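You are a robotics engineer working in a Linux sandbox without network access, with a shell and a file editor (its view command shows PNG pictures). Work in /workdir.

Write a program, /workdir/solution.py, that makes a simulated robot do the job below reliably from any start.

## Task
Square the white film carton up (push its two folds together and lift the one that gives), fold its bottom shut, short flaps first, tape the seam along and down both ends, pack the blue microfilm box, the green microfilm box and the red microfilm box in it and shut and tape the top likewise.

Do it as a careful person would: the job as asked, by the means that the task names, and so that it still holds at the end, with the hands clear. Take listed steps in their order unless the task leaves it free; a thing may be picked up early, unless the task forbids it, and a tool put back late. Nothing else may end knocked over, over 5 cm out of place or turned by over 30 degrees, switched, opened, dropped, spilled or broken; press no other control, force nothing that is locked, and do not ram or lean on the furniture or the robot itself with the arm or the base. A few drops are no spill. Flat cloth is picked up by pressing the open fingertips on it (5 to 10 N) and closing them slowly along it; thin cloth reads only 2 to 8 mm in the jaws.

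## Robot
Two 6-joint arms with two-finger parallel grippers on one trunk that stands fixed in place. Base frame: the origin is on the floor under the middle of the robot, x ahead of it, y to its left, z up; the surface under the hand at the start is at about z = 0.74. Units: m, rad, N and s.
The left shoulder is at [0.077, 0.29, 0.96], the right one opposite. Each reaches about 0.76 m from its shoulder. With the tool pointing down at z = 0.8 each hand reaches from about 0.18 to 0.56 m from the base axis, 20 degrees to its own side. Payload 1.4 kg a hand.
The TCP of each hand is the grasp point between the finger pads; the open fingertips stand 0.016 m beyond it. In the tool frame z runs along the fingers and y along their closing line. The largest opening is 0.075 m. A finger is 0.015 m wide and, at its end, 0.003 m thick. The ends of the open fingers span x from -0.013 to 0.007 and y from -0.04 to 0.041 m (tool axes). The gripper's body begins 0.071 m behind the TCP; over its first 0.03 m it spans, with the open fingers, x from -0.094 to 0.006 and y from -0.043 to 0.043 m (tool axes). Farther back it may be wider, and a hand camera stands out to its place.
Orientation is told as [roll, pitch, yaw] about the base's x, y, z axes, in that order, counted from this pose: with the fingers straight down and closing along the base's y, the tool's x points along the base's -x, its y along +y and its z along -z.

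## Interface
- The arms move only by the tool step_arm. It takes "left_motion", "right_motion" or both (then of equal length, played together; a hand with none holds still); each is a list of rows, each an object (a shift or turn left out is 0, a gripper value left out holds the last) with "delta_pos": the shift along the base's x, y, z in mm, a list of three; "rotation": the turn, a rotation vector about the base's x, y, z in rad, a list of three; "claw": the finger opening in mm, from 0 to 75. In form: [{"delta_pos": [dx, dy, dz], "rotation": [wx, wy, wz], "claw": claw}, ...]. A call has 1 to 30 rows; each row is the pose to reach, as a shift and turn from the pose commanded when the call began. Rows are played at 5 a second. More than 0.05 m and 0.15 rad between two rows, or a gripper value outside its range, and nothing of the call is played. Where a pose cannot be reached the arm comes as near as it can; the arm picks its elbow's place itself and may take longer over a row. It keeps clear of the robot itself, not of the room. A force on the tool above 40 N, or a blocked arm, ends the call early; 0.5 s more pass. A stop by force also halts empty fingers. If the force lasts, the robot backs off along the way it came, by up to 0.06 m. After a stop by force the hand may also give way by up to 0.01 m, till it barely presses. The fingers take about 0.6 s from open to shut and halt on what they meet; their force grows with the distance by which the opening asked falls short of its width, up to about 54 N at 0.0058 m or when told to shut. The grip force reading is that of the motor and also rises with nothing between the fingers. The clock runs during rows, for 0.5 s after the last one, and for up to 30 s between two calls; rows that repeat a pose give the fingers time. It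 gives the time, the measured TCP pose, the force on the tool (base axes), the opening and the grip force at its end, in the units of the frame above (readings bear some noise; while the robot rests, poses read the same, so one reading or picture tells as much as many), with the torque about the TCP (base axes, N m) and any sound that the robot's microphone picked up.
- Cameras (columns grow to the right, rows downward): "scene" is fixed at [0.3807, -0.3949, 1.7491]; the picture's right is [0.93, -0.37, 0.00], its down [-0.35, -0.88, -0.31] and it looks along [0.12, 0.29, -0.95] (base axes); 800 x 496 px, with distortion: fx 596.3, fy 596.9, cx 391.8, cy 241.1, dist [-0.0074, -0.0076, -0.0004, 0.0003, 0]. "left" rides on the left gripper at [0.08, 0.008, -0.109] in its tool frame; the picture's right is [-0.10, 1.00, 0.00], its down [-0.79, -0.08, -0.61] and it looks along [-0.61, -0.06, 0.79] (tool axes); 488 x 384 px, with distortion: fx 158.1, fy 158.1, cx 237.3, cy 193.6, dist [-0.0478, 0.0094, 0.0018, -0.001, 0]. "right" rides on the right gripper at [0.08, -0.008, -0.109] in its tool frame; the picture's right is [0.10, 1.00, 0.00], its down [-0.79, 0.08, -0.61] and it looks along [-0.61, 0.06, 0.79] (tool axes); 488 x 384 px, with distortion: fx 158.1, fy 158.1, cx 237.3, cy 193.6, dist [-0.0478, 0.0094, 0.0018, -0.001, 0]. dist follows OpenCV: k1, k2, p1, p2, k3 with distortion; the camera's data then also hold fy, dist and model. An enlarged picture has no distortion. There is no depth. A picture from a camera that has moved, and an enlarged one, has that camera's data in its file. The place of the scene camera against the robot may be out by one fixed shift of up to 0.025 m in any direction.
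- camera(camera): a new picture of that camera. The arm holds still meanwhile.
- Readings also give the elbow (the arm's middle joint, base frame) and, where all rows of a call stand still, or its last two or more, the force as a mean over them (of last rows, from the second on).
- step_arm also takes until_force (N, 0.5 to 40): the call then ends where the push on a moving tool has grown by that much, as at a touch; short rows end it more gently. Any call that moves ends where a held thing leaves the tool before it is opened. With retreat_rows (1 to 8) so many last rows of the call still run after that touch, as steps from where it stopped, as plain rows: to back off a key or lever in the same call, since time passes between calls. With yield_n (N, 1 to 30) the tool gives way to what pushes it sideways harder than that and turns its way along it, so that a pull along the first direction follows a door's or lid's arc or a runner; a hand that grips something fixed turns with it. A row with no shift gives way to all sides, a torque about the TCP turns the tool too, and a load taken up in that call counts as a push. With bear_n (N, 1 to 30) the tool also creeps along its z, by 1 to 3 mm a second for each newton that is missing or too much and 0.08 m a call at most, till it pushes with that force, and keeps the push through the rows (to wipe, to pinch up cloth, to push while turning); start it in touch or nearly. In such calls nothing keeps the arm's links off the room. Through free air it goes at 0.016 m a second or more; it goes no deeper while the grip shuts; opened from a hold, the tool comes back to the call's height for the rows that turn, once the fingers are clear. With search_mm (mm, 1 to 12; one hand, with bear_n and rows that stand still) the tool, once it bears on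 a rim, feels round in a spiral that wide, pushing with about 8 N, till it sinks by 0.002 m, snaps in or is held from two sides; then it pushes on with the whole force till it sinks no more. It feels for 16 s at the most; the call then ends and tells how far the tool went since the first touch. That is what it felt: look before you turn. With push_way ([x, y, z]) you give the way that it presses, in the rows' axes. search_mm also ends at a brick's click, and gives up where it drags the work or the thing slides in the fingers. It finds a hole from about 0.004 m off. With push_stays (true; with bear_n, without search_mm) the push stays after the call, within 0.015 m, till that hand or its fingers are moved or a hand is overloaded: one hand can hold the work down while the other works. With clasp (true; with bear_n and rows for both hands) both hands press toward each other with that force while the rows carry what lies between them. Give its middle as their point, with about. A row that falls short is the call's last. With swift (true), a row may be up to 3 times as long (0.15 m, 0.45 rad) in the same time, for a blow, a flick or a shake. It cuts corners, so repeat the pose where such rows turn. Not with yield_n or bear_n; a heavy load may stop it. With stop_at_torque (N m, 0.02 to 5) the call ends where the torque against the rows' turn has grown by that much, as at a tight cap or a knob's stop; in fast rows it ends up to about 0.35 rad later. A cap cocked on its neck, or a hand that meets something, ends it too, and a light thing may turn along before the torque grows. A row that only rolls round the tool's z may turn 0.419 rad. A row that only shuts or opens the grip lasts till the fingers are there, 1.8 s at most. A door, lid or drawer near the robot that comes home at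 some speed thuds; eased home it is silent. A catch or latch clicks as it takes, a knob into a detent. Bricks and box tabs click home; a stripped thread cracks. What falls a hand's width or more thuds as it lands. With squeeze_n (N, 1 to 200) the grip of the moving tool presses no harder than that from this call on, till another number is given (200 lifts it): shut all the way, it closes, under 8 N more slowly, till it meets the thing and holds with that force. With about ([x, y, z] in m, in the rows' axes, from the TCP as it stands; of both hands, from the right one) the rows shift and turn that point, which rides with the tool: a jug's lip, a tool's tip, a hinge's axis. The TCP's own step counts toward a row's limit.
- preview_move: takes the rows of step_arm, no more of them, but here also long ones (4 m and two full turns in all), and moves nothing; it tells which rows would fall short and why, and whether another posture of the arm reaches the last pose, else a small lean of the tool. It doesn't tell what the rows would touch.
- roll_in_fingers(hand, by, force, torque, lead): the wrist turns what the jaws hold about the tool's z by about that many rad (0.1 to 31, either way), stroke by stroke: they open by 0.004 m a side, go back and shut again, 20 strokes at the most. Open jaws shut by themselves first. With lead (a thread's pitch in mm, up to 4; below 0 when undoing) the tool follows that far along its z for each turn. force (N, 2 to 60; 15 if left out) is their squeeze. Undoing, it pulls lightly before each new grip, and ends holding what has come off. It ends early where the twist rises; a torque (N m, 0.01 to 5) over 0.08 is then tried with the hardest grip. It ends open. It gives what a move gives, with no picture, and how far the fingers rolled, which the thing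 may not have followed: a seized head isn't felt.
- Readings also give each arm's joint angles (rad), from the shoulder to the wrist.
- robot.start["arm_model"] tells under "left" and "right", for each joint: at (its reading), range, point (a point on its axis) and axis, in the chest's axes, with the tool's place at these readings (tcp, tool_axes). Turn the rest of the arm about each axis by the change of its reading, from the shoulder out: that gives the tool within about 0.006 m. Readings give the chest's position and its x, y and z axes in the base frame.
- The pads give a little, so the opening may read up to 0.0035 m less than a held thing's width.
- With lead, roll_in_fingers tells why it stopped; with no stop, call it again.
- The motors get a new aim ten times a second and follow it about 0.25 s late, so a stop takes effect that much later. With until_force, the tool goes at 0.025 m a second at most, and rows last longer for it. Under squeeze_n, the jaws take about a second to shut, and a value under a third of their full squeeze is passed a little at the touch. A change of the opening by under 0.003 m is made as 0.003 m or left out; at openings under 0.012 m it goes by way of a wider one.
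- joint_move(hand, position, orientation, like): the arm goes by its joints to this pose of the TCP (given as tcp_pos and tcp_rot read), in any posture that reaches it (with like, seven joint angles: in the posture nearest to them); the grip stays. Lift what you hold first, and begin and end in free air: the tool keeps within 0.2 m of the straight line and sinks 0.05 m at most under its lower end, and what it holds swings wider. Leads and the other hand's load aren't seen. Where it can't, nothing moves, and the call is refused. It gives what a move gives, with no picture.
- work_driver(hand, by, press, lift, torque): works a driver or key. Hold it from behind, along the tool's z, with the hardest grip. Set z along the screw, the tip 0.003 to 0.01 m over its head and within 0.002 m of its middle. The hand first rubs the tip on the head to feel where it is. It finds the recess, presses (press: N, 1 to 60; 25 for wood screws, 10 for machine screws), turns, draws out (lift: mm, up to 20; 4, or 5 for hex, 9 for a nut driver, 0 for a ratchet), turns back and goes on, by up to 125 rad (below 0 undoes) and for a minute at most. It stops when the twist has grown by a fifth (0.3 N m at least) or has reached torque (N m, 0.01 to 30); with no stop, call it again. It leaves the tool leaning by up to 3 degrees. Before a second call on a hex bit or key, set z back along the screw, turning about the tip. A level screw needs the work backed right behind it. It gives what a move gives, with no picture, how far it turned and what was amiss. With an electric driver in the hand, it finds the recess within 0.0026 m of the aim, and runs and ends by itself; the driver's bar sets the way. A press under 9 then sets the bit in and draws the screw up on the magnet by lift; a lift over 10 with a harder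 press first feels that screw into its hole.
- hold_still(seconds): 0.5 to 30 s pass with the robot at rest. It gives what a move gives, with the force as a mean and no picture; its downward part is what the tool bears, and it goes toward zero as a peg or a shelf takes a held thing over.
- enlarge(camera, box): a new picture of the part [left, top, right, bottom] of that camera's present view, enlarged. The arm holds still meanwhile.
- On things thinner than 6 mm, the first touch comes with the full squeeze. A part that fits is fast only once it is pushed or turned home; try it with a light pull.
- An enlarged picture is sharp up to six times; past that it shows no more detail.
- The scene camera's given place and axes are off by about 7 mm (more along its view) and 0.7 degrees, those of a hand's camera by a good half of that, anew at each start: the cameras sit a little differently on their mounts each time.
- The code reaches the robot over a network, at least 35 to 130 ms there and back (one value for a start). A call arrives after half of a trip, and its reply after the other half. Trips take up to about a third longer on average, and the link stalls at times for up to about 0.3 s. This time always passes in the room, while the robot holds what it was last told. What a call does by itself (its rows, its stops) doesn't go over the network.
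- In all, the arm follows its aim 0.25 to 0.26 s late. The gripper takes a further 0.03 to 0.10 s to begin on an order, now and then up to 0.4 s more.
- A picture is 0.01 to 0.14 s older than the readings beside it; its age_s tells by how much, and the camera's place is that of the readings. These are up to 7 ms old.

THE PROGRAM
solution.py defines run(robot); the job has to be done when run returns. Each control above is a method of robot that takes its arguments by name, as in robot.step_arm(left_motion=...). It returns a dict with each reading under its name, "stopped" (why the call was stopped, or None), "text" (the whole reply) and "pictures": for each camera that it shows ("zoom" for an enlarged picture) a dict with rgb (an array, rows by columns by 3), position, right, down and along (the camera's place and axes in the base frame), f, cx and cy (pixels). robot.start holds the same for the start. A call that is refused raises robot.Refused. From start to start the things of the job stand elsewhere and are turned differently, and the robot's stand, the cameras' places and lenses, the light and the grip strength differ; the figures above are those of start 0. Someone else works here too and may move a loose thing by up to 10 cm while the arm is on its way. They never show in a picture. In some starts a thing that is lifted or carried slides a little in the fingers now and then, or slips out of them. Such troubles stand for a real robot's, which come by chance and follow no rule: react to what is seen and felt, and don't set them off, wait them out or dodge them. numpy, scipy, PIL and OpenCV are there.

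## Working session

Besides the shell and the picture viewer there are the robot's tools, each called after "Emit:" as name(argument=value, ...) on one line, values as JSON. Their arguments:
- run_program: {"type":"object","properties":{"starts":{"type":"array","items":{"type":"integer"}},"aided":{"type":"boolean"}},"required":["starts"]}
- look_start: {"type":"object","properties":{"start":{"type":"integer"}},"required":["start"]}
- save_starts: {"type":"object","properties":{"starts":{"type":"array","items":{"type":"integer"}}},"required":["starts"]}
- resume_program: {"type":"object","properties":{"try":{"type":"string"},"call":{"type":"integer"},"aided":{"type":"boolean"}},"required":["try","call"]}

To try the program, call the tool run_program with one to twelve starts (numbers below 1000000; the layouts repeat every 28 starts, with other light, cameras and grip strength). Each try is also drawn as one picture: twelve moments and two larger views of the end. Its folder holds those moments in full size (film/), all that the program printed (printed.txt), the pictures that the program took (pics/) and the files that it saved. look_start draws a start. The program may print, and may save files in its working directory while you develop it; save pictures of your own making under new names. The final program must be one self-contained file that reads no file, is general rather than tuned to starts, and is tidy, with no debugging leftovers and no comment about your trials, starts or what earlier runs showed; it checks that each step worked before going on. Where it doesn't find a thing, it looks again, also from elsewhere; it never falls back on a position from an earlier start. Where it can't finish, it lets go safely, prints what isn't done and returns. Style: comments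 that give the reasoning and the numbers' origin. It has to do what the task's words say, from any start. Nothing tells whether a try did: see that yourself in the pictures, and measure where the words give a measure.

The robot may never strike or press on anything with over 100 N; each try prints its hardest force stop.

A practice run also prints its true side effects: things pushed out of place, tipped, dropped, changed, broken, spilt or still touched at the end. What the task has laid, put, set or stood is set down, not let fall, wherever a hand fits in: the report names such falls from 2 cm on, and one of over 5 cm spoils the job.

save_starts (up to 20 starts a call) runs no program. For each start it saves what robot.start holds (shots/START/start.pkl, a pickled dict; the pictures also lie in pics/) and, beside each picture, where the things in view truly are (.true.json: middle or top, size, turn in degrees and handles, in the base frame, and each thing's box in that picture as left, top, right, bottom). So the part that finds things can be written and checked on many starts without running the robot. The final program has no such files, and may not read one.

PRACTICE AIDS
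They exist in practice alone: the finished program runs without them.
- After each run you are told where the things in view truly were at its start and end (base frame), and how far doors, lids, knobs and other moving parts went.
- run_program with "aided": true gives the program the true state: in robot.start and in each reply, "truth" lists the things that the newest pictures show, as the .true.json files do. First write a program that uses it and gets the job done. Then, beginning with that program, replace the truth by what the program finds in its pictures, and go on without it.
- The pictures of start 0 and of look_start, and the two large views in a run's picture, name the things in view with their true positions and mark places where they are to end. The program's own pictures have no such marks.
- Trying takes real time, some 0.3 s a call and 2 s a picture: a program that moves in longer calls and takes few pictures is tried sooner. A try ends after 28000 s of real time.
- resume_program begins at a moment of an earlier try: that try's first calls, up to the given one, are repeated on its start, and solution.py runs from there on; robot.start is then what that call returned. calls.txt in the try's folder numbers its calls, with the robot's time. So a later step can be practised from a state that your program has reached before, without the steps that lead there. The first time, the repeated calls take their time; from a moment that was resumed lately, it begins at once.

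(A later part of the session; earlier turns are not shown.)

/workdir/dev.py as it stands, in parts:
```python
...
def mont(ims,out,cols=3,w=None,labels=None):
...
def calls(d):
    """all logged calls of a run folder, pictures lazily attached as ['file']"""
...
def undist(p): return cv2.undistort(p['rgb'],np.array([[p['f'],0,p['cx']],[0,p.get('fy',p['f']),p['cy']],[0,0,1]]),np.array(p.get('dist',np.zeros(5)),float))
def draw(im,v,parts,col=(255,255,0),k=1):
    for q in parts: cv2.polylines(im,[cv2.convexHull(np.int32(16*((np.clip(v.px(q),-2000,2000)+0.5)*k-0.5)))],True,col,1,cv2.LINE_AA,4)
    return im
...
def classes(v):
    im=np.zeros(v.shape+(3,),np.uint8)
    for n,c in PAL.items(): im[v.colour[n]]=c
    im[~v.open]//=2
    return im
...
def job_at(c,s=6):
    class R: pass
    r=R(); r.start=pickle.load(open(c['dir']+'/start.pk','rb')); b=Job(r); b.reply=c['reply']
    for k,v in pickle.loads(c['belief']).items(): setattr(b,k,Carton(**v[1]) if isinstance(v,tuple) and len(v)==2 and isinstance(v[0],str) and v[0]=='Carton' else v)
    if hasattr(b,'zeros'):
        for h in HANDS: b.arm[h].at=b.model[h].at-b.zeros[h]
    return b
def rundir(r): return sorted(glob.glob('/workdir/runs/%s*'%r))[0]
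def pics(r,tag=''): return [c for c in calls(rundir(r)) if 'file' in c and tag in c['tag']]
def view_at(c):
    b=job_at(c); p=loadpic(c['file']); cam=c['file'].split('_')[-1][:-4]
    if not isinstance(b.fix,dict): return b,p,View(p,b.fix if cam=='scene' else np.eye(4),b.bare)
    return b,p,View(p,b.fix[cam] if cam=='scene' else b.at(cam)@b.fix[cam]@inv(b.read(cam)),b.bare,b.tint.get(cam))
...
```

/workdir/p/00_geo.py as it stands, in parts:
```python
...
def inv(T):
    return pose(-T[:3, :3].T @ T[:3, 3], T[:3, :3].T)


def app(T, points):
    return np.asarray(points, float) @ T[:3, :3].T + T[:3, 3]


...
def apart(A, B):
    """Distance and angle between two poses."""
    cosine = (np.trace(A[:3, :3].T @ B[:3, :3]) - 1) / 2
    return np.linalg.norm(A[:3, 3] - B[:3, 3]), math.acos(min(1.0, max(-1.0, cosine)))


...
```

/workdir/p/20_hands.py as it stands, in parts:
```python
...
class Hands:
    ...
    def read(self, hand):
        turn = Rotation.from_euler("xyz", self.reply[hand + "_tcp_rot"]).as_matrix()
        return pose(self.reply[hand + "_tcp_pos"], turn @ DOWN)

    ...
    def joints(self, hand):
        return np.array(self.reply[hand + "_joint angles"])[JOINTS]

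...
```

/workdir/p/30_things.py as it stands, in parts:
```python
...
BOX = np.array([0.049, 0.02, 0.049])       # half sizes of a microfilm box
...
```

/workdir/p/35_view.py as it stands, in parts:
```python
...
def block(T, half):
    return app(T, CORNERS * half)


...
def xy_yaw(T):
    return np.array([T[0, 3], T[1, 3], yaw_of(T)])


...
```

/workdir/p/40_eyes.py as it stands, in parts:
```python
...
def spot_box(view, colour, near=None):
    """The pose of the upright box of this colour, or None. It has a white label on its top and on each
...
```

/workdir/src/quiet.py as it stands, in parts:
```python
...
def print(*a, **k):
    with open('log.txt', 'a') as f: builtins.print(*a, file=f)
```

```bash
cd /workdir; grep -h "slip \|ledge\|levels" runs/107_start16[4-9]/log.txt runs/107_start170/log.txt | cut -c1-110 | awk '{$1=$1};1' | paste - - - - | cut -c1-330 | head -30; grep -v "roller\|carton \[\|check " runs/107_start160/log.txt | cut -c1-190 | sed -n '11,140p'
```

```text
levels 0.009331092988054235 0.0011473706961212526 [-0.116 0.004 0.009]	ledge [-0.129 -0.001 -0.006]	slip [ 1. -0. 2.] ('true centre, handle', array([-6., 14., 21.]), array([-100., -2., 23.]))	slip [1. 0. 2.] ('true centre, handle', array([ 3., 16., 17.]), array([-91., -2., 17.]))
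slip [0. 0. 2.] ('true centre, handle', array([14., -3., 0.]), array([-79., -22., -2.]))	slip [ 2. 0. -12.] ('true centre, handle', array([-5., 14., 18.]), array([-98., -2., 26.]))	slip [ 3. 0. -12.] ('true centre, handle', array([ 4., 15., 14.]), array([-89., -3., 19.]))	slip [ 7. -0. -9.] ('true centre, handle', array([20., -3
levels 0.01184009240530215 0.0004151703481923841 [-0.115 0.001 0.012]	ledge [-0.128 -0.001 -0.007]	slip [-0. 0. -1.] ('true centre, handle', array([-1., -2., -8.]), array([-94., -18., -7.]))	slip [0. 0. 0.] ('true centre, handle', array([-0., -1., -6.]), array([-94., -19., -4.]))
slip [1. 0. 2.] ('true centre, handle', array([-2., -4., -4.]), array([-96., -22., -3.]))	slip [-1. 0. 1.] ('true centre, handle', array([-1., -2., -8.]), array([-94., -19., -7.]))	slip [-0. 0. 1.] ('true centre, handle', array([ 0., -0., -5.]), array([-93., -18., -4.]))	slip [1. 0. 2.] ('true centre, handle', array([-0., -3., -
levels 0.011456318933314558 0.002086954405226882 [-0.114 0.002 0.011]	ledge [-0.128 -0.001 -0.007]	slip [-0. 0. -1.] ('true centre, handle', array([ 5., -7., -0.]), array([-88., -23., 1.]))	slip [0. 0. 0.] ('true centre, handle', array([-0., -8., 2.]), array([-93., -26., 3.]))
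slip [1. 0. 2.] ('true centre, handle', array([-8., -3., 6.]), array([-101., -22., 8.]))	slip [-0. 0. -1.] ('true centre, handle', array([ 5., -9., -2.]), array([-89., -25., 1.]))	slip [-0. 0. -1.] ('true centre, handle', array([-0., -8., 0.]), array([-93., -25., 4.]))	slip [0. 0. 0.] ('true centre, handle', array([-7., -4., 3.]
levels 0.012447579843137824 0.002950920366646126 [-0.114 0.003 0.012]	ledge [-0.129 -0.001 -0.006]	slip [ 0. -0. 3.] ('true centre, handle', array([ 4., 2., -0.]), array([-89., -14., 2.]))	slip [ 1. -0. 2.] ('true centre, handle', array([ 5., -3., -1.]), array([-89., -21., 3.]))
slip [ 1. -0. 1.] ('true centre, handle', array([ 2., -11., 1.]), array([-91., -31., 4.]))	slip [ 5. -0. -7.] ('true centre, handle', array([10., 1., -5.]), array([-84., -15., 4.]))	slip [ 4. -0. -9.] ('true centre, handle', array([ 8., -1., -5.]), array([-85., -19., 4.]))	slip [ 4. -0. -11.] ('true centre, handle', array([ 9., 
levels 0.009316589844113543 0.0017441785344646243 [-0.116 0.003 0.009]	ledge [-0.127 -0.002 -0.007]	slip [ 0. -0. 2.] ('true centre, handle', array([-1., 0., 3.]), array([-95., -16., 4.]))	slip [-0. -0. 1.] ('true centre, handle', array([-1., -0., 2.]), array([-93., -17., 4.]))
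slip [-1. 0. 2.] ('true centre, handle', array([-1., -5., -3.]), array([-94., -24., -2.]))	slip [ 0. -0. -1.] ('true centre, handle', array([-1., -1., 1.]), array([-95., -15., 4.]))	slip [ 1. -0. -1.] ('true centre, handle', array([ 1., -0., 0.]), array([-92., -18., 2.]))	slip [-1. 0. -0.] ('true centre, handle', array([ 1., -6.
levels 0.00926385979786748 0.0021853615305135188 [-0.116 0.003 0.009]	ledge [-0.13 -0.001 -0.007]	slip [1. 0. 1.] ('true centre, handle', array([ 1., 6., -0.]), array([-93., -10., 1.]))	slip [1. 0. 1.] ('true centre, handle', array([ 4., 6., -1.]), array([-89., -12., -0.]))
slip [1. 0. 1.] ('true centre, handle', array([ 5., -4., -10.]), array([-87., -22., -10.]))	slip [1. 0. 1.] ('true centre, handle', array([0., 6., 1.]), array([-94., -11., 1.]))	slip [1. 0. 1.] ('true centre, handle', array([5., 6., 1.]), array([-88., -11., 0.]))	slip [1. 0. 1.] ('true centre, handle', array([ 6., -3., -8.]), ar
levels 0.01156275841291965 0.0017149139850333173 [-0.113 0.002 0.012]	ledge [-0.126 -0.001 -0.007]	slip [ 0. 0. -1.] ('true centre, handle', array([-3., 5., 9.]), array([-97., -10., 11.]))	slip [ 1. 0. -0.] ('true centre, handle', array([-0., 4., 8.]), array([-94., -13., 10.]))
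slip [1. 0. 1.] ('true centre, handle', array([ 2., -8., 5.]), array([-91., -27., 7.]))	slip [-0. 0. 1.] ('true centre, handle', array([-2., 4., 9.]), array([-96., -10., 11.]))	slip [0. 0. 2.] ('true centre, handle', array([0., 4., 9.]), array([-93., -13., 10.]))	slip [1. 0. 2.] ('true centre, handle', array([ 6., -8., 4.]), arr
    width 0.0217
    landed 0.0 [1.1, -0.9, 3.8]
      side 1.0 [0.6  0.89] [ 0.358 -0.668  0.524]
    set gun [ 0.36  -0.67   0.524] [ 0.358 -0.668  0.524]
    C [0.437, -0.029, 0.742] yaw -100.0 tilt 0 | b [0.407, 0.16, 0.789] 9 | g [0.347, 0.227, 0.789] 5 | r [0.556, 0.254, 0.789] 4 | G [0.336, -0.684, 0.769] 26
== 2 moving the boxes aside t=147 cpu=19
    take red [ 0.542  0.277 -3.035] [ 0.567  0.277 -2.985]
    take red [ 0.557  0.277 -3.005] [ 0.518  0.278 -3.018]
    take red [ 0.518  0.278 -3.018] [ 0.559  0.276 -3.018]
    take red [ 0.559  0.276 -3.018] [ 0.52   0.278 -2.958]
    take red [ 0.52   0.278 -2.958] [ 0.562  0.277 -3.008]
    take red [ 0.562  0.277 -3.008] [ 0.518  0.275 -3.062]
    TROUBLE moving the boxes aside the red box could not be gripped
    take red [ 0.518  0.275 -3.062] [ 0.56   0.276 -3.002]
    take red [ 0.56   0.276 -3.002] [ 0.529  0.276 -3.052]
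    width 0.0391
    landed 0.0 [-0.6, -1.5, 14.2]
    set red [ 0.28   0.35  -1.571] [ 0.282  0.347 -1.561]
    take green [0.333 0.241 0.13 ] [0.331 0.241 0.187]
    width 0.0391
    landed 0.0 [-1.3, -1.3, 5.1]
    set green [0.365 0.35  1.571] [0.368 0.349 1.561]
    take blue [ 0.396  0.177 -2.945] [ 0.393  0.175 -2.955]
    width 0.0394
    landed 0.0 [1.3, -1.7, 11.7]
    set blue [0.45  0.35  1.571] [0.449 0.351 1.587]
    C [0.437, -0.029, 0.742] yaw -100.0 tilt 0 | b [0.473, 0.329, 0.789] -93 | g [0.389, 0.331, 0.789] 87 | r [0.305, 0.333, 0.789] 87 | G [0.336, -0.684, 0.769] 26
== 3 squaring the carton t=253 cpu=31
    levels 0.014239522378614589 -0.0016033307051355195 [-0.113  0.001  0.014]
    ledge [-0.128 -0.002 -0.006]
    C [0.474, -0.177, 0.742] yaw -92.0 tilt 0 lew=91 | b [0.473, 0.329, 0.789] -93 | g [0.389, 0.331, 0.789] 87 | r [0.305, 0.333, 0.789] 87 | G [0.336, -0.684, 0.769] 26
== 4 standing it bottom up t=352 cpu=33
    flap 0.0034
    C [0.354, -0.171, 0.884] yaw -91.0 tilt 90 lew=88 | b [0.473, 0.329, 0.789] -93 | g [0.389, 0.331, 0.789] 87 | r [0.305, 0.333, 0.789] 87 | G [0.336, -0.684, 0.769] 26
== 5 folding the bottom shut t=388 cpu=34
    flap 0.0031
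    flap 0.0031
    flap 0.0031
    flap 0.0031
    down right [ 0.028 -0.08  -0.001]
    flap 0.0028
    flap 0.0031
    flap 0.0028
    down left [0.004 0.088 0.004]
    down left [0.001 0.093 0.003]
    C [0.359, -0.171, 0.884] yaw -93.0 tilt 90 bab=90 bat=3 frb=90 leb=90 lew=89 rib=90 | b [0.473, 0.329, 0.789] -93 | g [0.389, 0.331, 0.789] 87 | r [0.305, 0.333, 0.789] 87 | G [0.336, -0
== 6 taping the bottom t=530 cpu=37
      side 1.0 [0.73 0.82] [ 0.359 -0.671  0.524]
    take gun [ 0.36  -0.67   0.524] [ 0.359 -0.671  0.524]
    width 0.0217
    slip [ -5.  -0. -56.] ('true centre, handle', array([-16.,  14.,  -9.]), array([-110.,   -1.,   -4.]))
    TROUBLE taping the bottom the tape gun has slipped too far in the fingers
    landed 0.01200000000000001 [2.8, -7.5, 13.0]
      side 1.0 [0.71 0.85] [ 0.363 -0.672  0.535]
    set gun [ 0.359 -0.671  0.524] [ 0.363 -0.672  0.535]
      side 1.0 [0.7  0.86] [ 0.363 -0.671  0.535]
    take gun [ 0.359 -0.671  0.524] [ 0.363 -0.671  0.535]
    width 0.0217
      577.0 STOP stopped in row 6 (right hand): the held thing left the tool; the commanded pose is now the measured one
    TROUBLE taping the bottom a move was cut short: stopped in row 6 (right hand): the held thing left the tool
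      side 1.0 [0.  0.5] [ 0.318 -0.635  2.749]
      side -1.0 [-0.    0.51] [ 0.332 -0.599  2.709]
      side 1.0 [0.9  0.87] [ 0.404 -0.685  0.715]
      side -1.0 [0.   0.81] [ 0.327 -0.751 -2.373]
      side 1.0 [0.6  0.95] [ 0.403 -0.686  0.725]
    take gun [ 0.404 -0.685  0.715] [ 0.403 -0.686  0.725]
    width 0.022
    landed 0.0 [0.2, 0.6, -0.9]
      side 1.0 [0.59 0.89] [ 0.36  -0.671  0.535]
    set gun [ 0.36  -0.67   0.524] [ 0.36  -0.671  0.535]
    flap 0.0031
    flap 0.0031
    down right [ 0.026 -0.081 -0.001]
    down left [0.005 0.089 0.004]
    down left [0.008 0.087 0.004]
      side 1.0 [0.73 0.85] [ 0.36  -0.672  0.535]
    take gun [ 0.36  -0.67   0.524] [ 0.36  -0.672  0.535]
    width 0.0217
    slip [-0. -0.  1.] ('true centre, handle', array([-7., 13., 11.]), array([-101.,   -1.,   13.]))
    felt 
      685.1 heard: rip
      688.6 heard: rip
      692.1 heard: rip
    slip [-1. -0.  0.] ('true centre, handle', array([ 2., 16.,  7.]), array([-91.,   0.,   6.]))
      708.6 heard: rip
    felt 
      713.3 heard: rip
      722.4 heard: rip
      724.7 heard: rip
      727.0 heard: rip
      733.3 heard: rip
      735.5 heard: rip
      739.9 heard: rip
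      743.8 heard: rip
      747.7 heard: rip
      752.4 heard: rip
      755.9 heard: rip
    TROUBLE taping the bottom a pose is out of reach
      766.3 heard: snap
    landed 0.0 [-1.7, 4.6, 0.7]
      side 1.0 [0.73 0.84] [ 0.36  -0.673  0.555]
    set gun [ 0.36  -0.672  0.534] [ 0.36  -0.673  0.555]
    down left [0.006 0.088 0.004]
    down left [0.004 0.088 0.003]
      side 1.0 [0.71 0.85] [ 0.361 -0.672  0.545]
    take gun [ 0.36  -0.672  0.534] [ 0.361 -0.672  0.545]
    width 0.0217
    slip [ -2.  -0. -70.] ('true centre, handle', array([-11.,  15., -18.]), array([-104.,   -1.,  -12.]))
    TROUBLE taping the bottom the tape gun has slipped too far in the fingers
    landed 0.01200000000000001 [-1.8, -2.2, 16.7]
      side 1.0 [0.71 0.85] [ 0.363 -0.672  0.565]
    set gun [ 0.361 -0.672  0.544] [ 0.363 -0.672  0.565]
    down left [0.005 0.088 0.004]
    down left [0.005 0.088 0.003]
      side 1.0 [0.7  0.86] [ 0.364 -0.671  0.565]
    take gun [ 0.361 -0.672  0.544] [ 0.364 -0.671  0.565]
    width 0.0217
    slip [-0. -0.  0.] ('true centre, handle', array([-7., 14., 11.]), array([-101.,   -1.,   14.]))
    felt 
      865.5 heard: rip
      869.0 heard: rip
      872.5 heard: rip
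    slip [-1.  0.  0.] ('true centre, handle', array([ 2., 17.,  7.]), array([-91.,   1.,   7.]))
      889.0 heard: rip
    felt 
      894.9 heard: rip
      903.9 heard: rip
      906.3 heard: rip
      909.0 heard: rip
      913.4 heard: rip
```

```bash
cd /workdir && sed -n '/== 6/,$p' runs/107_start160/log.txt | grep -v "heard\|side " | awk '/roller/{r++; if(r%12) next} {print}' | cut -c1-170 | sed -n '8,100p'
```

```text
    set gun [ 0.359 -0.671  0.524] [ 0.363 -0.672  0.535]
    carton [ 0.45  -0.157  0.007] 90.0 True 0.69 0.0
    take gun [ 0.359 -0.671  0.524] [ 0.363 -0.671  0.535]
    width 0.0217
      577.0 STOP stopped in row 6 (right hand): the held thing left the tool; the commanded pose is now the measured one
    TROUBLE taping the bottom a move was cut short: stopped in row 6 (right hand): the held thing left the tool
    carton [ 0.455 -0.129 -0.178] 90.0 True 0.85 0.04
    take gun [ 0.404 -0.685  0.715] [ 0.403 -0.686  0.725]
    width 0.022
    landed 0.0 [0.2, 0.6, -0.9]
    set gun [ 0.36  -0.67   0.524] [ 0.36  -0.671  0.535]
    carton [ 0.455 -0.129 -0.178] 90.0 True 0.85 0.04
    check 0.0 0.0 0
    flap 0.0031
    flap 0.0031
    down right [ 0.026 -0.081 -0.001]
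    down left [0.005 0.089 0.004]
    carton [ 0.453 -0.126 -0.168] 90.0 True 0.71 0.0
    down left [0.008 0.087 0.004]
    take gun [ 0.36  -0.67   0.524] [ 0.36  -0.672  0.535]
    width 0.0217
    check 0.0 0.0 0
    slip [-0. -0.  1.] ('true centre, handle', array([-7., 13., 11.]), array([-101.,   -1.,   13.]))
    felt 
      roller [  -5. -135.  -18.] [ 4. -1.  0.] rip 
    slip [-1. -0.  0.] ('true centre, handle', array([ 2., 16.,  7.]), array([-91.,   0.,   6.]))
    felt 
      roller [ -2. -86.  16.] [ 4. -5. -4.]  
      roller [-1. 34. 16.] [ 4. -5. -3.]  
    TROUBLE taping the bottom a pose is out of reach
    landed 0.0 [-1.7, 4.6, 0.7]
    set gun [ 0.36  -0.672  0.534] [ 0.36  -0.673  0.555]
    carton [ 0.452 -0.127 -0.168] 90.0 True 1.0 0.0
    carton [ 0.452 -0.127 -0.168] 90.0 True 1.0 0.0
    down left [0.006 0.088 0.004]
    carton [ 0.453 -0.127 -0.168] 90.0 True 0.72 0.0
    down left [0.004 0.088 0.003]
    take gun [ 0.36  -0.672  0.534] [ 0.361 -0.672  0.545]
    width 0.0217
    check 0.001 0.0 1
    slip [ -2.  -0. -70.] ('true centre, handle', array([-11.,  15., -18.]), array([-104.,   -1.,  -12.]))
    TROUBLE taping the bottom the tape gun has slipped too far in the fingers
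    landed 0.01200000000000001 [-1.8, -2.2, 16.7]
    set gun [ 0.361 -0.672  0.544] [ 0.363 -0.672  0.565]
    carton [ 0.455 -0.127 -0.178] 90.0 True 1.0 0.0
    carton [ 0.455 -0.127 -0.178] 90.0 True 1.0 0.0
    down left [0.005 0.088 0.004]
    carton [ 0.455 -0.127 -0.168] 90.0 True 0.72 0.0
    down left [0.005 0.088 0.003]
    take gun [ 0.361 -0.672  0.544] [ 0.364 -0.671  0.565]
    width 0.0217
    check 0.0 0.0 0
    slip [-0. -0.  0.] ('true centre, handle', array([-7., 14., 11.]), array([-101.,   -1.,   14.]))
      roller [  -4. -147.  -51.] [4. 0. 0.]  
    felt 
      roller [  -3. -111.   30.] [ 4. -5.  0.]  
    slip [-1.  0.  0.] ('true centre, handle', array([ 2., 17.,  7.]), array([-91.,   1.,   7.]))
    felt 
      roller [ -2. -71.  16.] [ 4. -5. -4.] rip 
      roller [-1. 51. 16.] [ 4. -5. -3.] rip 
    TROUBLE taping the bottom a pose is out of reach
    C [0.365, -0.127, 0.884] yaw -103.0 tilt 90 bab=90 frb=90 leb=90 lew=90 rib=90 | b [0.473, 0.329, 0.789] -93 | g [0.389, 0.331, 0.789] 87 | r [0.305, 0.333, 0.789] 87
```

```bash
cd /workdir && cat > t1.py <<'EOF'
exec(open('dev.py').read())
C=[c for c in pics('107_start160') if c['file'].endswith('left.png') and 'boxes' in c['tag']]
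ims=[]
for c in C[:3]:
    b,p,v=view_at(c)
    near=b.loose['red']; T=spot_box(v,'red',near)
    print(c['file'][-14:], xy_yaw(near), xy_yaw(T), v.T[:3,3])
    ims+= [draw(draw(undist(p),v,[block(near,BOX)],(0,255,0)),v,[block(T,BOX)])[:260],classes(v)[:260]]
mont(ims,'a.jpg',cols=2)
EOF
python3 t1.py
```

```text
s/107_left.png [ 0.542  0.277 -3.035] [ 0.567  0.277 -2.985] [0.45  0.274 0.979]
s/109_left.png [ 0.557  0.277 -3.005] [ 0.518  0.278 -3.018] [0.429 0.268 0.95 ]
s/111_left.png [ 0.518  0.278 -3.018] [ 0.559  0.276 -3.018] [0.448 0.277 0.981]
```

View /workdir/v/a.jpg

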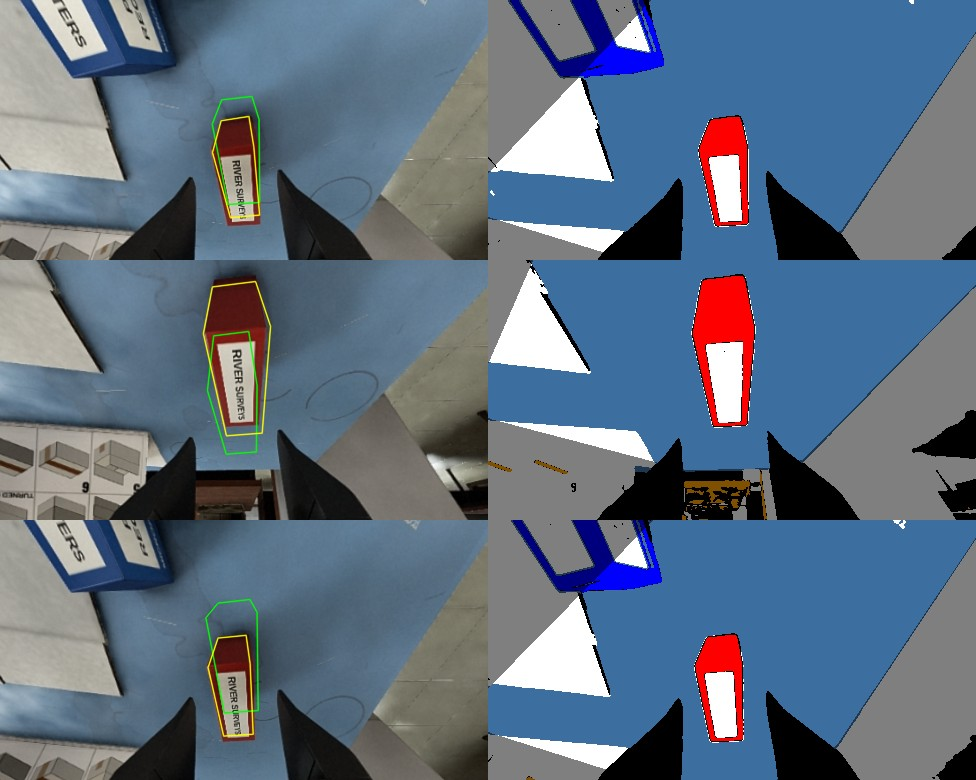

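```bash
cd /workdir && cat > t1.py <<'EOF'
exec(open('dev.py').read())
C=calls(rundir('107_start160'))
for i,c in enumerate(C):
    if 'file' in c and c['file'].endswith('left.png') and 'boxes' in c['tag']:
        p=json.load(open(c['file'][:-4]+'.json')); b=job_at(c)
        T=b.read('left'); eye=app(inv(T),p['position'])
        print(c['file'][-14:],p.get('age_s'),c['t'],C[i-1]['t'],eye*1e3, np.degrees(b.joints('left')).round(1), (b.told['left']-T)[:3,3]*1e3, np.degrees(apart(b.told['left'],T)[1]).round(1))
EOF
python3 t1.py; head -6 runs/107_start160/log.txt | cut -c1-200
```

```text
s/107_left.png 0.026 153.2 153.2 [  80.568    7.475 -108.113] [ 5.4 61.2 33.1 76.7 90.1  7.8] [-12.589   1.207  -0.96 ] 3.5
s/109_left.png 0.031 156.1 156.1 [  80.668    7.503 -108.717] [ 6.5 38.8 74.5 41.5 93.9  9.8] [-0.671 -0.587 -1.06 ] 0.2
s/111_left.png 0.02 159.0 159.0 [  80.464    8.164 -108.316] [ 4.9 60.7 34.  77.1 90.3  8.5] [-10.497   0.58   -1.073] 2.7
s/114_left.png 0.034 161.7 161.7 [  80.319    7.854 -108.713] [ 6.5 39.7 73.  42.2 93.5  9. ] [-1.403  0.329 -0.634] 0.4
s/116_left.png 0.033 164.6 164.6 [  80.285    8.29  -108.642] [ 4.7 61.4 33.3 76.8 90.4 11.3] [-12.008   1.181   1.166] 3.0
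s/118_left.png 0.028 167.2 167.2 [  80.878    8.019 -108.936] [ 6.4 40.3 72.  42.6 93.7  9.7] [-1.207  0.577 -0.221] 0.3
s/126_left.png 0.015 181.1 181.1 [  80.573    7.711 -108.768] [ 5.5 60.8 34.4 77.4 90.1  6.3] [-7.263  1.233  0.919] 2.0
s/128_left.png 0.02 183.8 183.8 [  80.616    8.051 -108.674] [ 6.6 39.9 72.8 42.3 93.8 10. ] [-1.115  0.848 -0.638] 0.5
s/142_left.png 0.016 203.1 203.1 [  80.169    8.085 -108.343] [ -0.1  -7.5 134.   47.2 110.1  85.8] [0.287 0.444 1.161] 0.3
s/145_left.png 0.027 208.1 208.1 [  80.757    8.4   -108.566] [ 20.4 -11.6 137.9  30.   98.7  23.2] [-0.008  0.459  0.026] 0.4
s/158_left.png 0.041 226.6 226.6 [  80.103    7.939 -109.003] [  4.8  11.  114.6  49.7 110.   91.1] [ 0.567 -0.303  1.061] 0.1
s/160_left.png 0.039 231.0 231.0 [  80.36     7.994 -108.875] [19.9 29.7 88.3 56.6 90.4 27.8] [-0.614  0.351 -1.487] 0.3
s/174_left.png 0.029 252.8 252.8 [  79.892    7.464 -108.781] [  2.4  28.5  90.8  55.3  90.5 -91.4] [0.158 0.209 1.298] 0.3
== 0 finding the things t=0 cpu=0
    carton [ 0.438 -0.022 -0.178] 2.0 False 0.89 0.0
    check 0.0 0.0 0
    eye [ 9. -1. -1.] [0.3 0.7 2.3] rim 1.87 1662
     left [-3.1  0.4 -0.   5.  -0.2  0.6] [-5.  0.  6.] tips [0.4, 1.1, 0.8, 0.8, 6.2, 2.2, 2.9, 3.3]
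     right [ 2.1  0.5 -0.4 -1.6 -0.5  1.3] [-5.  2.  1.] tips [3.0, 1.9, 3.6, 1.0, 1.1, 3.2, 1.4]
```

```bash
cd /workdir && for d in runs/08[89]* runs/09* runs/10[3-7]*; do [ -f $d/log.txt ] && grep -q "  eye" $d/log.txt && echo "$(basename $d) $(grep -A2 '  eye' $d/log.txt | tr '\n' ' ' | tr -s ' ' | cut -c1-260)"; done | awk -F'_start' '!s[substr($2,1,3)]++' | tail -42
```

```text
088_start105  eye [15. -8. 12.] [-0.1 -0.1 -0.4] rim 1.04 2050 left [-0.5 0.5 -0.3 1.2 0.2 0.3] [ 0. 5. -3.] tips [1.1, 1.6, 2.4, 0.2, 1.8, 0.8] right [-1. -0.7 0.5 0.6 -1.9 0.5] [ 6. -2. 1.] tips [0.1, 1.2, 1.9, 1.7, 17.9, 0.9, 0.4] 
088_start106  eye [ 4. 21. -3.] [-0.7 0.9 0.7] rim 1.1 2088 left [-0.9 0.2 -0.3 0.6 0.3 -0.5] [ 3. 2. -1.] tips [0.8, 0.4, 0.9, 3.1, 2.4, 0.8, 0.3] right [ 1.8 0.1 -0.8 -2.1 1.9 -2.1] [-4. -2. -0.] tips [1.7, 1.9, 0.2, 0.5, 1.0, 3.6, 3.0] 
088_start113  eye [-3. 1. 4.] [-0. 0.4 0.5] rim 1.2 2008 left [ 0.1 0.2 0.4 2.5 0.4 -3.5] [-2. 0. -1.] tips [0.2, 1.6, 1.5, 1.0, 0.9, 2.0] right [ 1.2 0.4 -0.5 3.1 2.8 5.8] [ 0. -2. 1.] tips [0.4, 0.9, 0.8, 1.0, 1.1, 0.6, 0.1, 0.7] 
088_start114  eye [-10. 11. 11.] [-0.3 0.4 1. ] rim 1.24 1854 left [-2.2 0.9 -0.2 2.9 -2.5 -0.1] [-0. 4. -2.] tips [1.0, 2.2, 1.3, 6.8, 1.0, 3.4, 1.7, 0.5] right [ 0.3 -0.4 -0.1 0.1 -1.1 1.9] [-3. -1. 1.] tips [2.1, 1.3, 0.9, 2.5, 2.6, 2.1, 4.3, 3.0] 
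092_start107  eye [25. 21. 2.] [-0.1 1.3 0.4] rim 1.35 1949 left [ 0.1 0.7 -0.9 0.9 1.4 -0.7] [-1. 3. -5.] tips [1.6, 2.3, 0.9, 1.4, 0.8, 0.9, 0.7] right [-0.6 -0.1 -0.3 -0.2 -1.3 1.2] [-1. -2. -5.] tips [2.1, 1.4, 2.2, 2.0, 0.3, 1.0] 
092_start108  eye [-8. -2. -5.] [-0.5 -0.4 2. ] rim 1.77 1721 left [-2.9 1.2 -0.9 4. -0.2 0.7] [-0. 3. -2.] tips [1.4, 0.5, 1.8, 0.4, 2.1, 1.4, 1.5, 2.3] right [ 2.6 -0.4 -0.2 -2.5 1.9 5.2] [-1. 1. -6.] tips [0.8, 1.8, 1.6, 2.1, 1.6, 1.5, 0.3, 1.1] 
092_start109  eye [25. 17. 5.] [-0.3 0.7 -0.4] rim 1.13 2021 left [ 0.2 -0.1 0.1 1. -0.5 0.7] [ 3. 4. -2.] tips [1.3, 3.1, 3.6, 2.1, 1.9, 1.1, 3.9] right [-0.9 0.1 -0.6 3.1 -0.6 0.9] [-6. 3. 1.] tips [1.7, 1.2, 2.8, 2.3, 1.5, 3.5, 2.3, 1.5] 
092_start110  eye [ 17. -14. 9.] [-0.1 0.8 -1. ] rim 2.02 1793 left [ 0.2 0.4 -0.6 0.3 -0.9 0. ] [ 3. -2. -4.] tips [1.8, 1.1, 0.9, 3.0, 1.3, 1.1, 0.5] right [-0.7 0.4 -0.1 1.1 0.6 -3. ] [ 3. -2. 3.] tips [2.1, 1.6, 0.3, 1.3, 1.1, 0.7] 
092_start111  eye [22. 17. -8.] [0.9 0.4 0. ] rim 1.68 1798 left [ 0.1 0.5 -0.1 1.5 0.3 -0.3] [ 2. -2. -7.] tips [1.9] right [-0.7 -0.5 0.4 1.3 -0.5 0.8] [-3. 4. 4.] tips [1.4, 3.9, 1.1, 0.9, 0.5, 1.6] 
092_start112  eye [18. -6. 11.] [0.4 0.2 0.5] rim 1.82 1687 left [-0.3 1.2 -0.6 2.8 0.8 -3.4] [-5. 0. 6.] tips [0.9, 2.3, 1.1, 9.2, 2.2, 0.2, 1.9] right [ 0.9 0.5 -0.8 1.8 1.3 0. ] [-3. -0. -1.] tips [1.7, 0.6, 0.7, 3.2, 1.2, 0.5, 1.0] 
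092_start115  eye [9. 7. 1.] [-0.2 0.5 -0.7] rim 1.12 2158 left [ 0.9 0. 0.4 -0.6 0.1 -0.3] [-9. 4. -3.] tips [1.6, 2.1, 0.9, 1.6, 0.9, 2.0, 0.6, 0.5] right [-0.1 0.2 0. 1.9 2.2 -2.2] [-2. -0. 0.] tips [1.0, 2.7, 0.5, 1.3, 1.9, 1.5, 0.9, 1.6] 
092_start116  eye [-10. 21. 23.] [ 0.5 0.6 -1.4] rim 1.39 1745 left [ 0.3 0.3 -0.4 1.9 0.1 1.3] [-1. -5. -2.] tips [1.2, 2.1, 1.0, 1.1, 2.0] right [-1.1 0.1 -0.7 3.5 -0.9 3.5] [-1. 3. -3.] tips [3.6, 1.6, 0.8, 0.5, 2.8, 0.4, 2.6, 1.4] 
095_start117  eye [-8. 5. -1.] [-0.7 -0.2 -0.7] rim 2.04 1693 left [-1.1 0.3 0.3 0.1 -3.7 -2.1] [ 1. 2. -5.] tips [2.8, 1.3, 1.4, 2.6, 1.6, 0.2, 1.0] right [-2.1 0.7 -0.4 1.6 -3.7 -1.1] [ 2. 5. -3.] tips [1.5, 0.9, 0.2, 2.5, 1.9, 1.7, 23.4] 
095_start118  eye [ 3. -8. 7.] [-0.3 0.5 -1. ] rim 1.28 2012 left [-0.7 0.4 -0.6 -0.4 -2.4 0.4] [-4. 2. 3.] tips [0.9, 3.6, 1.6, 1.4, 0.7, 0.8, 0.9] right [-0.4 -0.3 -0.4 0.2 0.6 1.9] [ 5. 3. -1.] tips [0.9, 1.6, 0.4, 1.6, 3.6, 1.8, 3.0] 
095_start119  eye [33. 12. 9.] [-0.2 0.8 -0.9] rim 1.31 1913 left [ 2.2 0.3 -0.4 -1.6 2.2 1.3] [-2. 3. -4.] tips [3.4, 3.6, 1.0, 2.8, 2.4, 3.4, 4.2, 0.8] right [-0.5 0.7 -0.4 1.6 1.9 -0.9] [-3. 0. -0.] tips [0.8, 2.2, 1.7, 0.5, 2.4, 2.2, 1.9, 0.5] 
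095_start120  eye [19. 21. -3.] [-0.1 1. -1.2] rim 1.42 1926 left [ 0.6 0.1 0.2 -1.6 -0.8 0.7] [ 2. 1. -6.] tips [0.6, 0.8, 3.0, 2.2, 1.5, 0.4, 0.3] right [-2. 0.9 -0.6 1.1 -1.2 0.9] [ 6. -3. -5.] tips [1.0, 1.4, 1.2, 2.6, 1.1, 0.9] 
095_start121  eye [ 3. -22. 14.] [ 0.5 -0. -0.1] rim 2.16 1725 left [ 0.6 -0.5 0.3 -1.4 1.7 -0.3] [-1. 5. -1.] tips [0.4, 1.3, 1.1] right [-0.6 0.1 -0.1 -0.7 -1.1 -1. ] [ 2. 1. -5.] tips [1.0, 1.1, 2.0, 1.4, 1.0, 0.8, 0.4] 
095_start122  eye [-12. -3. 0.] [-0.3 1.2 -0.7] rim 1.07 2029 left [ 0.8 0.2 0.4 0.3 0. -0.3] [ 2. -0. -3.] tips [1.3, 0.8, 1.5, 1.8, 1.0, 0.9, 1.7, 1.5] right [-0.3 0.3 -0.6 3.7 1.5 3.1] [-6. 9. 2.] tips [2.6, 1.5, 1.8, 2.0, 0.8, 2.0, 0.3] 
095_start123  eye [ 5. 5. -4.] [-0.2 0.7 0.6] rim 1.76 1774 left [-1.6 1. -1. 3. 0.3 -1.9] [-5. 0. 7.] tips [1.6, 2.5, 5.0, 3.0, 2.7, 0.6, 0.8, 1.7] right [ 0.7 -0.3 0. -1.3 -1.5 1.6] [ 3. 3. -5.] tips [1.1, 1.7, 1.3, 1.3, 1.8, 2.4, 2.4, 3.2] 
096_start124  eye [ 3. -16. 5.] [-0.4 0.3 -1.1] rim 2.21 1607 left [ 0.2 0.5 -0.8 1. -0.5 -1.4] [ 1. 0. -1.] tips [1.4, 1.0, 0.2, 1.3, 1.4, 1.4, 1.0, 1.6] right [-0.8 0.2 -0.9 3.1 -0.3 -0.3] [ 3. 4. -6.] tips [0.2, 1.0, 0.7, 1.0, 3.2, 1.0, 1.3] 
096_start125  eye [16. -1. 4.] [0.4 0.5 1.1] rim 1.94 1661 left [-1.3 0.3 -0.2 1.9 0.2 -4.6] [-2. -0. 2.] tips [0.3, 1.5, 1.0, 1.9, 1.1, 1.3, 0.4, 0.6] right [ 1.7 -1. 0.5 -2.1 0.6 -0.4] [-4. -2. -2.] tips [0.9, 1.8, 0.4, 1.7, 2.4, 2.1, 0.6, 0.6] 
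098_start126  eye [-2. 20. 21.] [0.5 1. 0.2] rim 0.99 2174 left [-0.4 0.4 -0.7 1.5 0.2 0.2] [ 4. 1. -1.] tips [1.3, 0.1, 9.0, 1.8, 1.8, 2.3, 2.3] right [-1.4 -0.2 0.1 0.2 -3.2 1.6] [ 2. 1. -2.] tips [1.3, 0.6, 0.9, 3.2, 1.0, 1.4, 1.3, 1.1] 
098_start127  eye [23. 2. 5.] [-0.2 1.2 -0.8] rim 1.61 1739 left [-0.5 0.5 -0.9 1.3 -2. -1.6] [-2. -1. 0.] tips [2.3, 1.3, 3.5, 0.6, 2.1, 1.6] right [-0.7 -0.2 -0.2 0.9 0.1 0.5] [ 6. -1. 1.] tips [0.2, 0.8, 0.4, 1.1, 1.6, 0.8, 0.6, 1.5] 
098_start128  eye [22. 10. 0.] [0.7 0.1 0.9] rim 1.36 1953 left [-1.6 0. 0.4 0.8 0.9 1.9] [ 4. -1. -7.] tips [1.0, 0.9, 1.4, 4.3, 3.4, 1.3] right [-0.1 0.5 -0.4 -2.3 -2.5 5.1] [-3. -1. 6.] tips [2.7, 3.6, 1.4, 1.3, 0.6, 0.5, 2.0, 1.1] 
098_start145  eye [12. -4. 15.] [-0.4 0.4 -0.2] rim 1.72 1804 left [-1.1 0. 0.4 0. -3.5 -2.4] [-5. 3. -6.] tips [3.0, 0.4, 4.6, 0.9, 0.3, 0.7, 0.7] right [-2. 0.3 -0.2 1.2 -3.3 -1.1] [ 2. 7. -3.] tips [2.0, 0.9, 1.4, 2.1, 1.5, 2.2, 0.7, 1.8] 
098_start146  eye [30. 2. -6.] [-0.5 0.8 -0.5] rim 1.6 1831 left [-0.7 0.2 -0.5 -0.2 -2.5 1. ] [-5. 4. 6.] tips [1.0, 2.1, 1.7, 0.1, 1.4] right [-0.4 -0.2 0.1 -0.3 0.1 1. ] [-5. 4. -1.] tips [1.1, 0.1, 1.6, 1.8, 1.5, 1.3, 1.4, 0.7] 
098_start147  eye [ 9. 12. 7.] [-0.1 1.2 -1.5] rim 1.82 1666 left [ 2.1 0.6 -0.4 -2. 2.4 0.9] [-3. 1. 2.] tips [2.5, 0.8, 1.3, 28.9, 1.3, 0.8, 1.1, 0.6] right [-0.6 0.4 -0.4 1.9 1.7 -0.6] [ 1. -2. -4.] tips [0.6, 1.5, 0.2, 0.7, 1.5, 0.7, 1.7, 1.3] 
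098_start148  eye [ 14. 8. -13.] [-0.3 1.1 -2. ] rim 1.21 2055 left [ 0.6 0.7 -0.6 -1.2 -0.6 0.5] [-3. 4. 1.] tips [2.3, 0.7, 1.5, 2.5, 0.7, 0.7, 0.8, 3.1] right [-1.7 1.3 -1.1 1.6 -0.9 1.4] [ 5. -3. -11.] tips [0.7, 0.9, 0.6, 1.8, 1.2, 2.0, 2.1] 
098_start149  eye [ 20. 14. -10.] [-0.2 0.8 -0.1] rim 1.85 1690 left [ 0.8 0. -0.3 -1.3 1.8 -0.8] [-6. 2. 4.] tips [1.2, 1.7, 1.3, 2.6, 2.1, 1.0, 0.5, 0.4] right [-0.9 0. -0.8 0.4 -1.2 -0.2] [4. 4. 3.] tips [0.6, 1.0, 1.4, 1.8, 1.6, 0.5, 2.7] 
098_start150  eye [ 5. -11. 8.] [-1.1 1.4 -0.2] rim 1.55 1762 left [ 0.9 0.3 -0.3 1.3 0. -0.1] [-3. 5. -2.] tips [2.0, 1.2, 2.0, 1.3, 1.3, 0.4, 0.6] right [-0.4 0.7 -0.5 3.6 1.3 3.3] [-5. 1. 2.] tips [1.0, 2.2, 1.0, 1.7, 1.0, 2.7, 1.4] 
098_start151  eye [30. 34. 5.] [0.1 0.4 1.3] rim 1.03 2043 left [-1.5 0.4 -0.4 3. 0.3 -1.6] [4. 4. 2.] tips [0.6, 1.0, 0.3, 1.2, 3.3, 3.6, 2.3, 0.4] right [ 0.5 -0.4 -0.2 -0.7 -1.7 1.6] [-5. 1. 9.] tips [2.0, 3.6, 1.7, 1.2, 2.0, 1.8] 
103_start153  eye [ 8. -4. -10.] [0.4 0.2 1.4] rim 1.31 1897 left [-1.6 0.8 -0.8 1.8 -0.1 -4.6] [ 1. -2. -4.] tips [2.3, 0.3, 2.0] right [ 1.5 -0.4 0.1 -2.3 0.8 -0.4] [ 3. 2. -0.] tips [0.1, 1.6, 0.8, 1.6, 0.4, 4.4, 0.4] 
103_start158  eye [ 9. -2. 12.] [-0.7 1. -1.6] rim 1.19 1982 left [ 0.9 -0.2 -0.3 -1.9 -0.4 3. ] [-2. 1. 1.] tips [1.9, 2.3, 2.4, 3.9, 1.1, 1.7, 0.5] right [-2.2 0.3 -1.1 2.8 -1.4 -1.9] [ 3. -1. -6.] tips [1.1, 1.2, 3.2, 0.7, 2.7, 1.7, 2.1] 
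103_start160  eye [10. -0. -1.] [0.3 0.8 2.2] rim 1.91 1635 left [-3.1 0.5 -0.2 5.3 -0.1 0.8] [-5. -0. 6.] tips [0.6, 1.7, 0.7, 0.6, 7.0, 3.9, 3.2, 3.3] right [ 2.3 0.4 -0.3 -1.8 -0.4 1.3] [-5. 2. 1.] tips [3.5, 1.8, 2.4, 1.5, 1.0, 3.7, 1.5] 
103_start162  eye [ 12. -19. 14.] [-0.1 0.3 0.7] rim 1.98 1609 left [-1. 0.6 -0.7 0.4 0.3 -0.7] [ 3. -2. 1.] tips [3.4, 1.6, 2.1, 3.4, 0.4, 0.5, 1.0, 2.2] right [ 1.4 -0.4 -0.5 -1.8 1.9 -1.5] [ 1. 3. -7.] tips [1.8, 2.5, 2.8, 2.4, 2.2, 0.7] 
107_start164  eye [22. 16. 10.] [-0.3 1. 1.6] rim 1.73 1726 left [-2.6 0.8 0.1 2.9 -0.3 -0.6] [-3. 2. 3.] tips [1.5, 0.3, 0.4, 0.5, 2.9, 2.7] right [ 2.5 -0.3 0.2 -3.2 1.9 4.9] [ 1. -1. -4.] tips [0.8, 2.0, 1.3, 0.8, 3.0, 1.9] 
107_start165  eye [-3. 25. 7.] [-0.8 0. -0.8] rim 1.34 1867 left [ 0.1 0.1 0.3 1.1 -0.4 1.5] [-5. 1. -1.] tips [3.2, 1.6, 1.8, 1.4, 2.3, 1.6, 1.0] right [-0.8 0.5 -0.4 2.8 -0.9 1. ] [ 3. 4. -1.] tips [0.5, 2.7, 1.4, 0.9, 1.2, 0.6, 1.1] 
107_start166  eye [ 8. 20. 13.] [ 0.4 0.3 -0. ] rim 1.43 1887 left [ 0.4 0. 0.3 -0.7 -1.1 0.8] [ 3. -0. -3.] tips [2.4, 2.0, 2.6, 2.2, 0.9, 2.7, 0.6] right [-0.8 -0.1 0.1 1.4 0.6 -2.9] [-1. 1. -0.] tips [0.7, 1.8, 0.3, 3.3, 1.8, 0.8, 1.3, 0.2] 
107_start167  eye [25. -3. 8.] [-0.5 0.7 -0.5] rim 1.35 1785 left [ 0.1 0.5 -0.4 1.7 0.3 0.9] [ 2. 1. -0.] tips [1.5, 1.1, 0.9, 1.7, 2.1, 0.9, 1.1] right [-0.4 -0.3 0.1 1.7 -0.4 0.9] [-6. 4. 2.] tips [0.8, 1.3, 4.5, 1.7, 1.1, 1.5, 0.7] 
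107_start168  eye [ 16. -11. 17.] [-0.4 0.4 1.1] rim 1.76 1847 left [ 0. 1. -0.4 2.6 0.7 -3.5] [-0. 1. -0.] tips [1.2, 1.3, 3.3, 2.4, 6.1, 2.2, 0.5] right [ 0.7 0.2 -0.3 1.7 1.6 0.1] [-2. 1. -3.] tips [2.0, 3.0, 3.1, 2.7, 1.0, 0.8, 3.5] 
107_start169  eye [ 9. 26. 12.] [-0.1 1.1 0.8] rim 1.26 1922 left [-0.1 0.2 0.7 2.3 0.4 -3.8] [ 1. 3. -0.] tips [0.6, 0.5, 1.0, 1.2, 2.7, 1.4, 1.2] right [ 1.4 0.6 -0.9 2.9 2.6 5.5] [-0. 2. -6.] tips [1.1, 2.3, 1.4, 0.8, 0.5, 0.4, 1.3, 0.6] 
107_start170  eye [20. 22. 11.] [-0.6 0.2 1.4] rim 1.44 1825 left [-2.1 1. -0.6 3.2 -2.9 0.3] [-5. 3. 3.] tips [0.3, 0.7, 1.1, 0.6, 1.9, 2.1, 0.5, 0.7] right [ 0.1 -0.4 0.3 -0.7 -0.8 1.5] [-4. -1. -2.] tips [1.0, 0.5, 1.4, 4.6, 4.4, 2.0, 4.8] 
```

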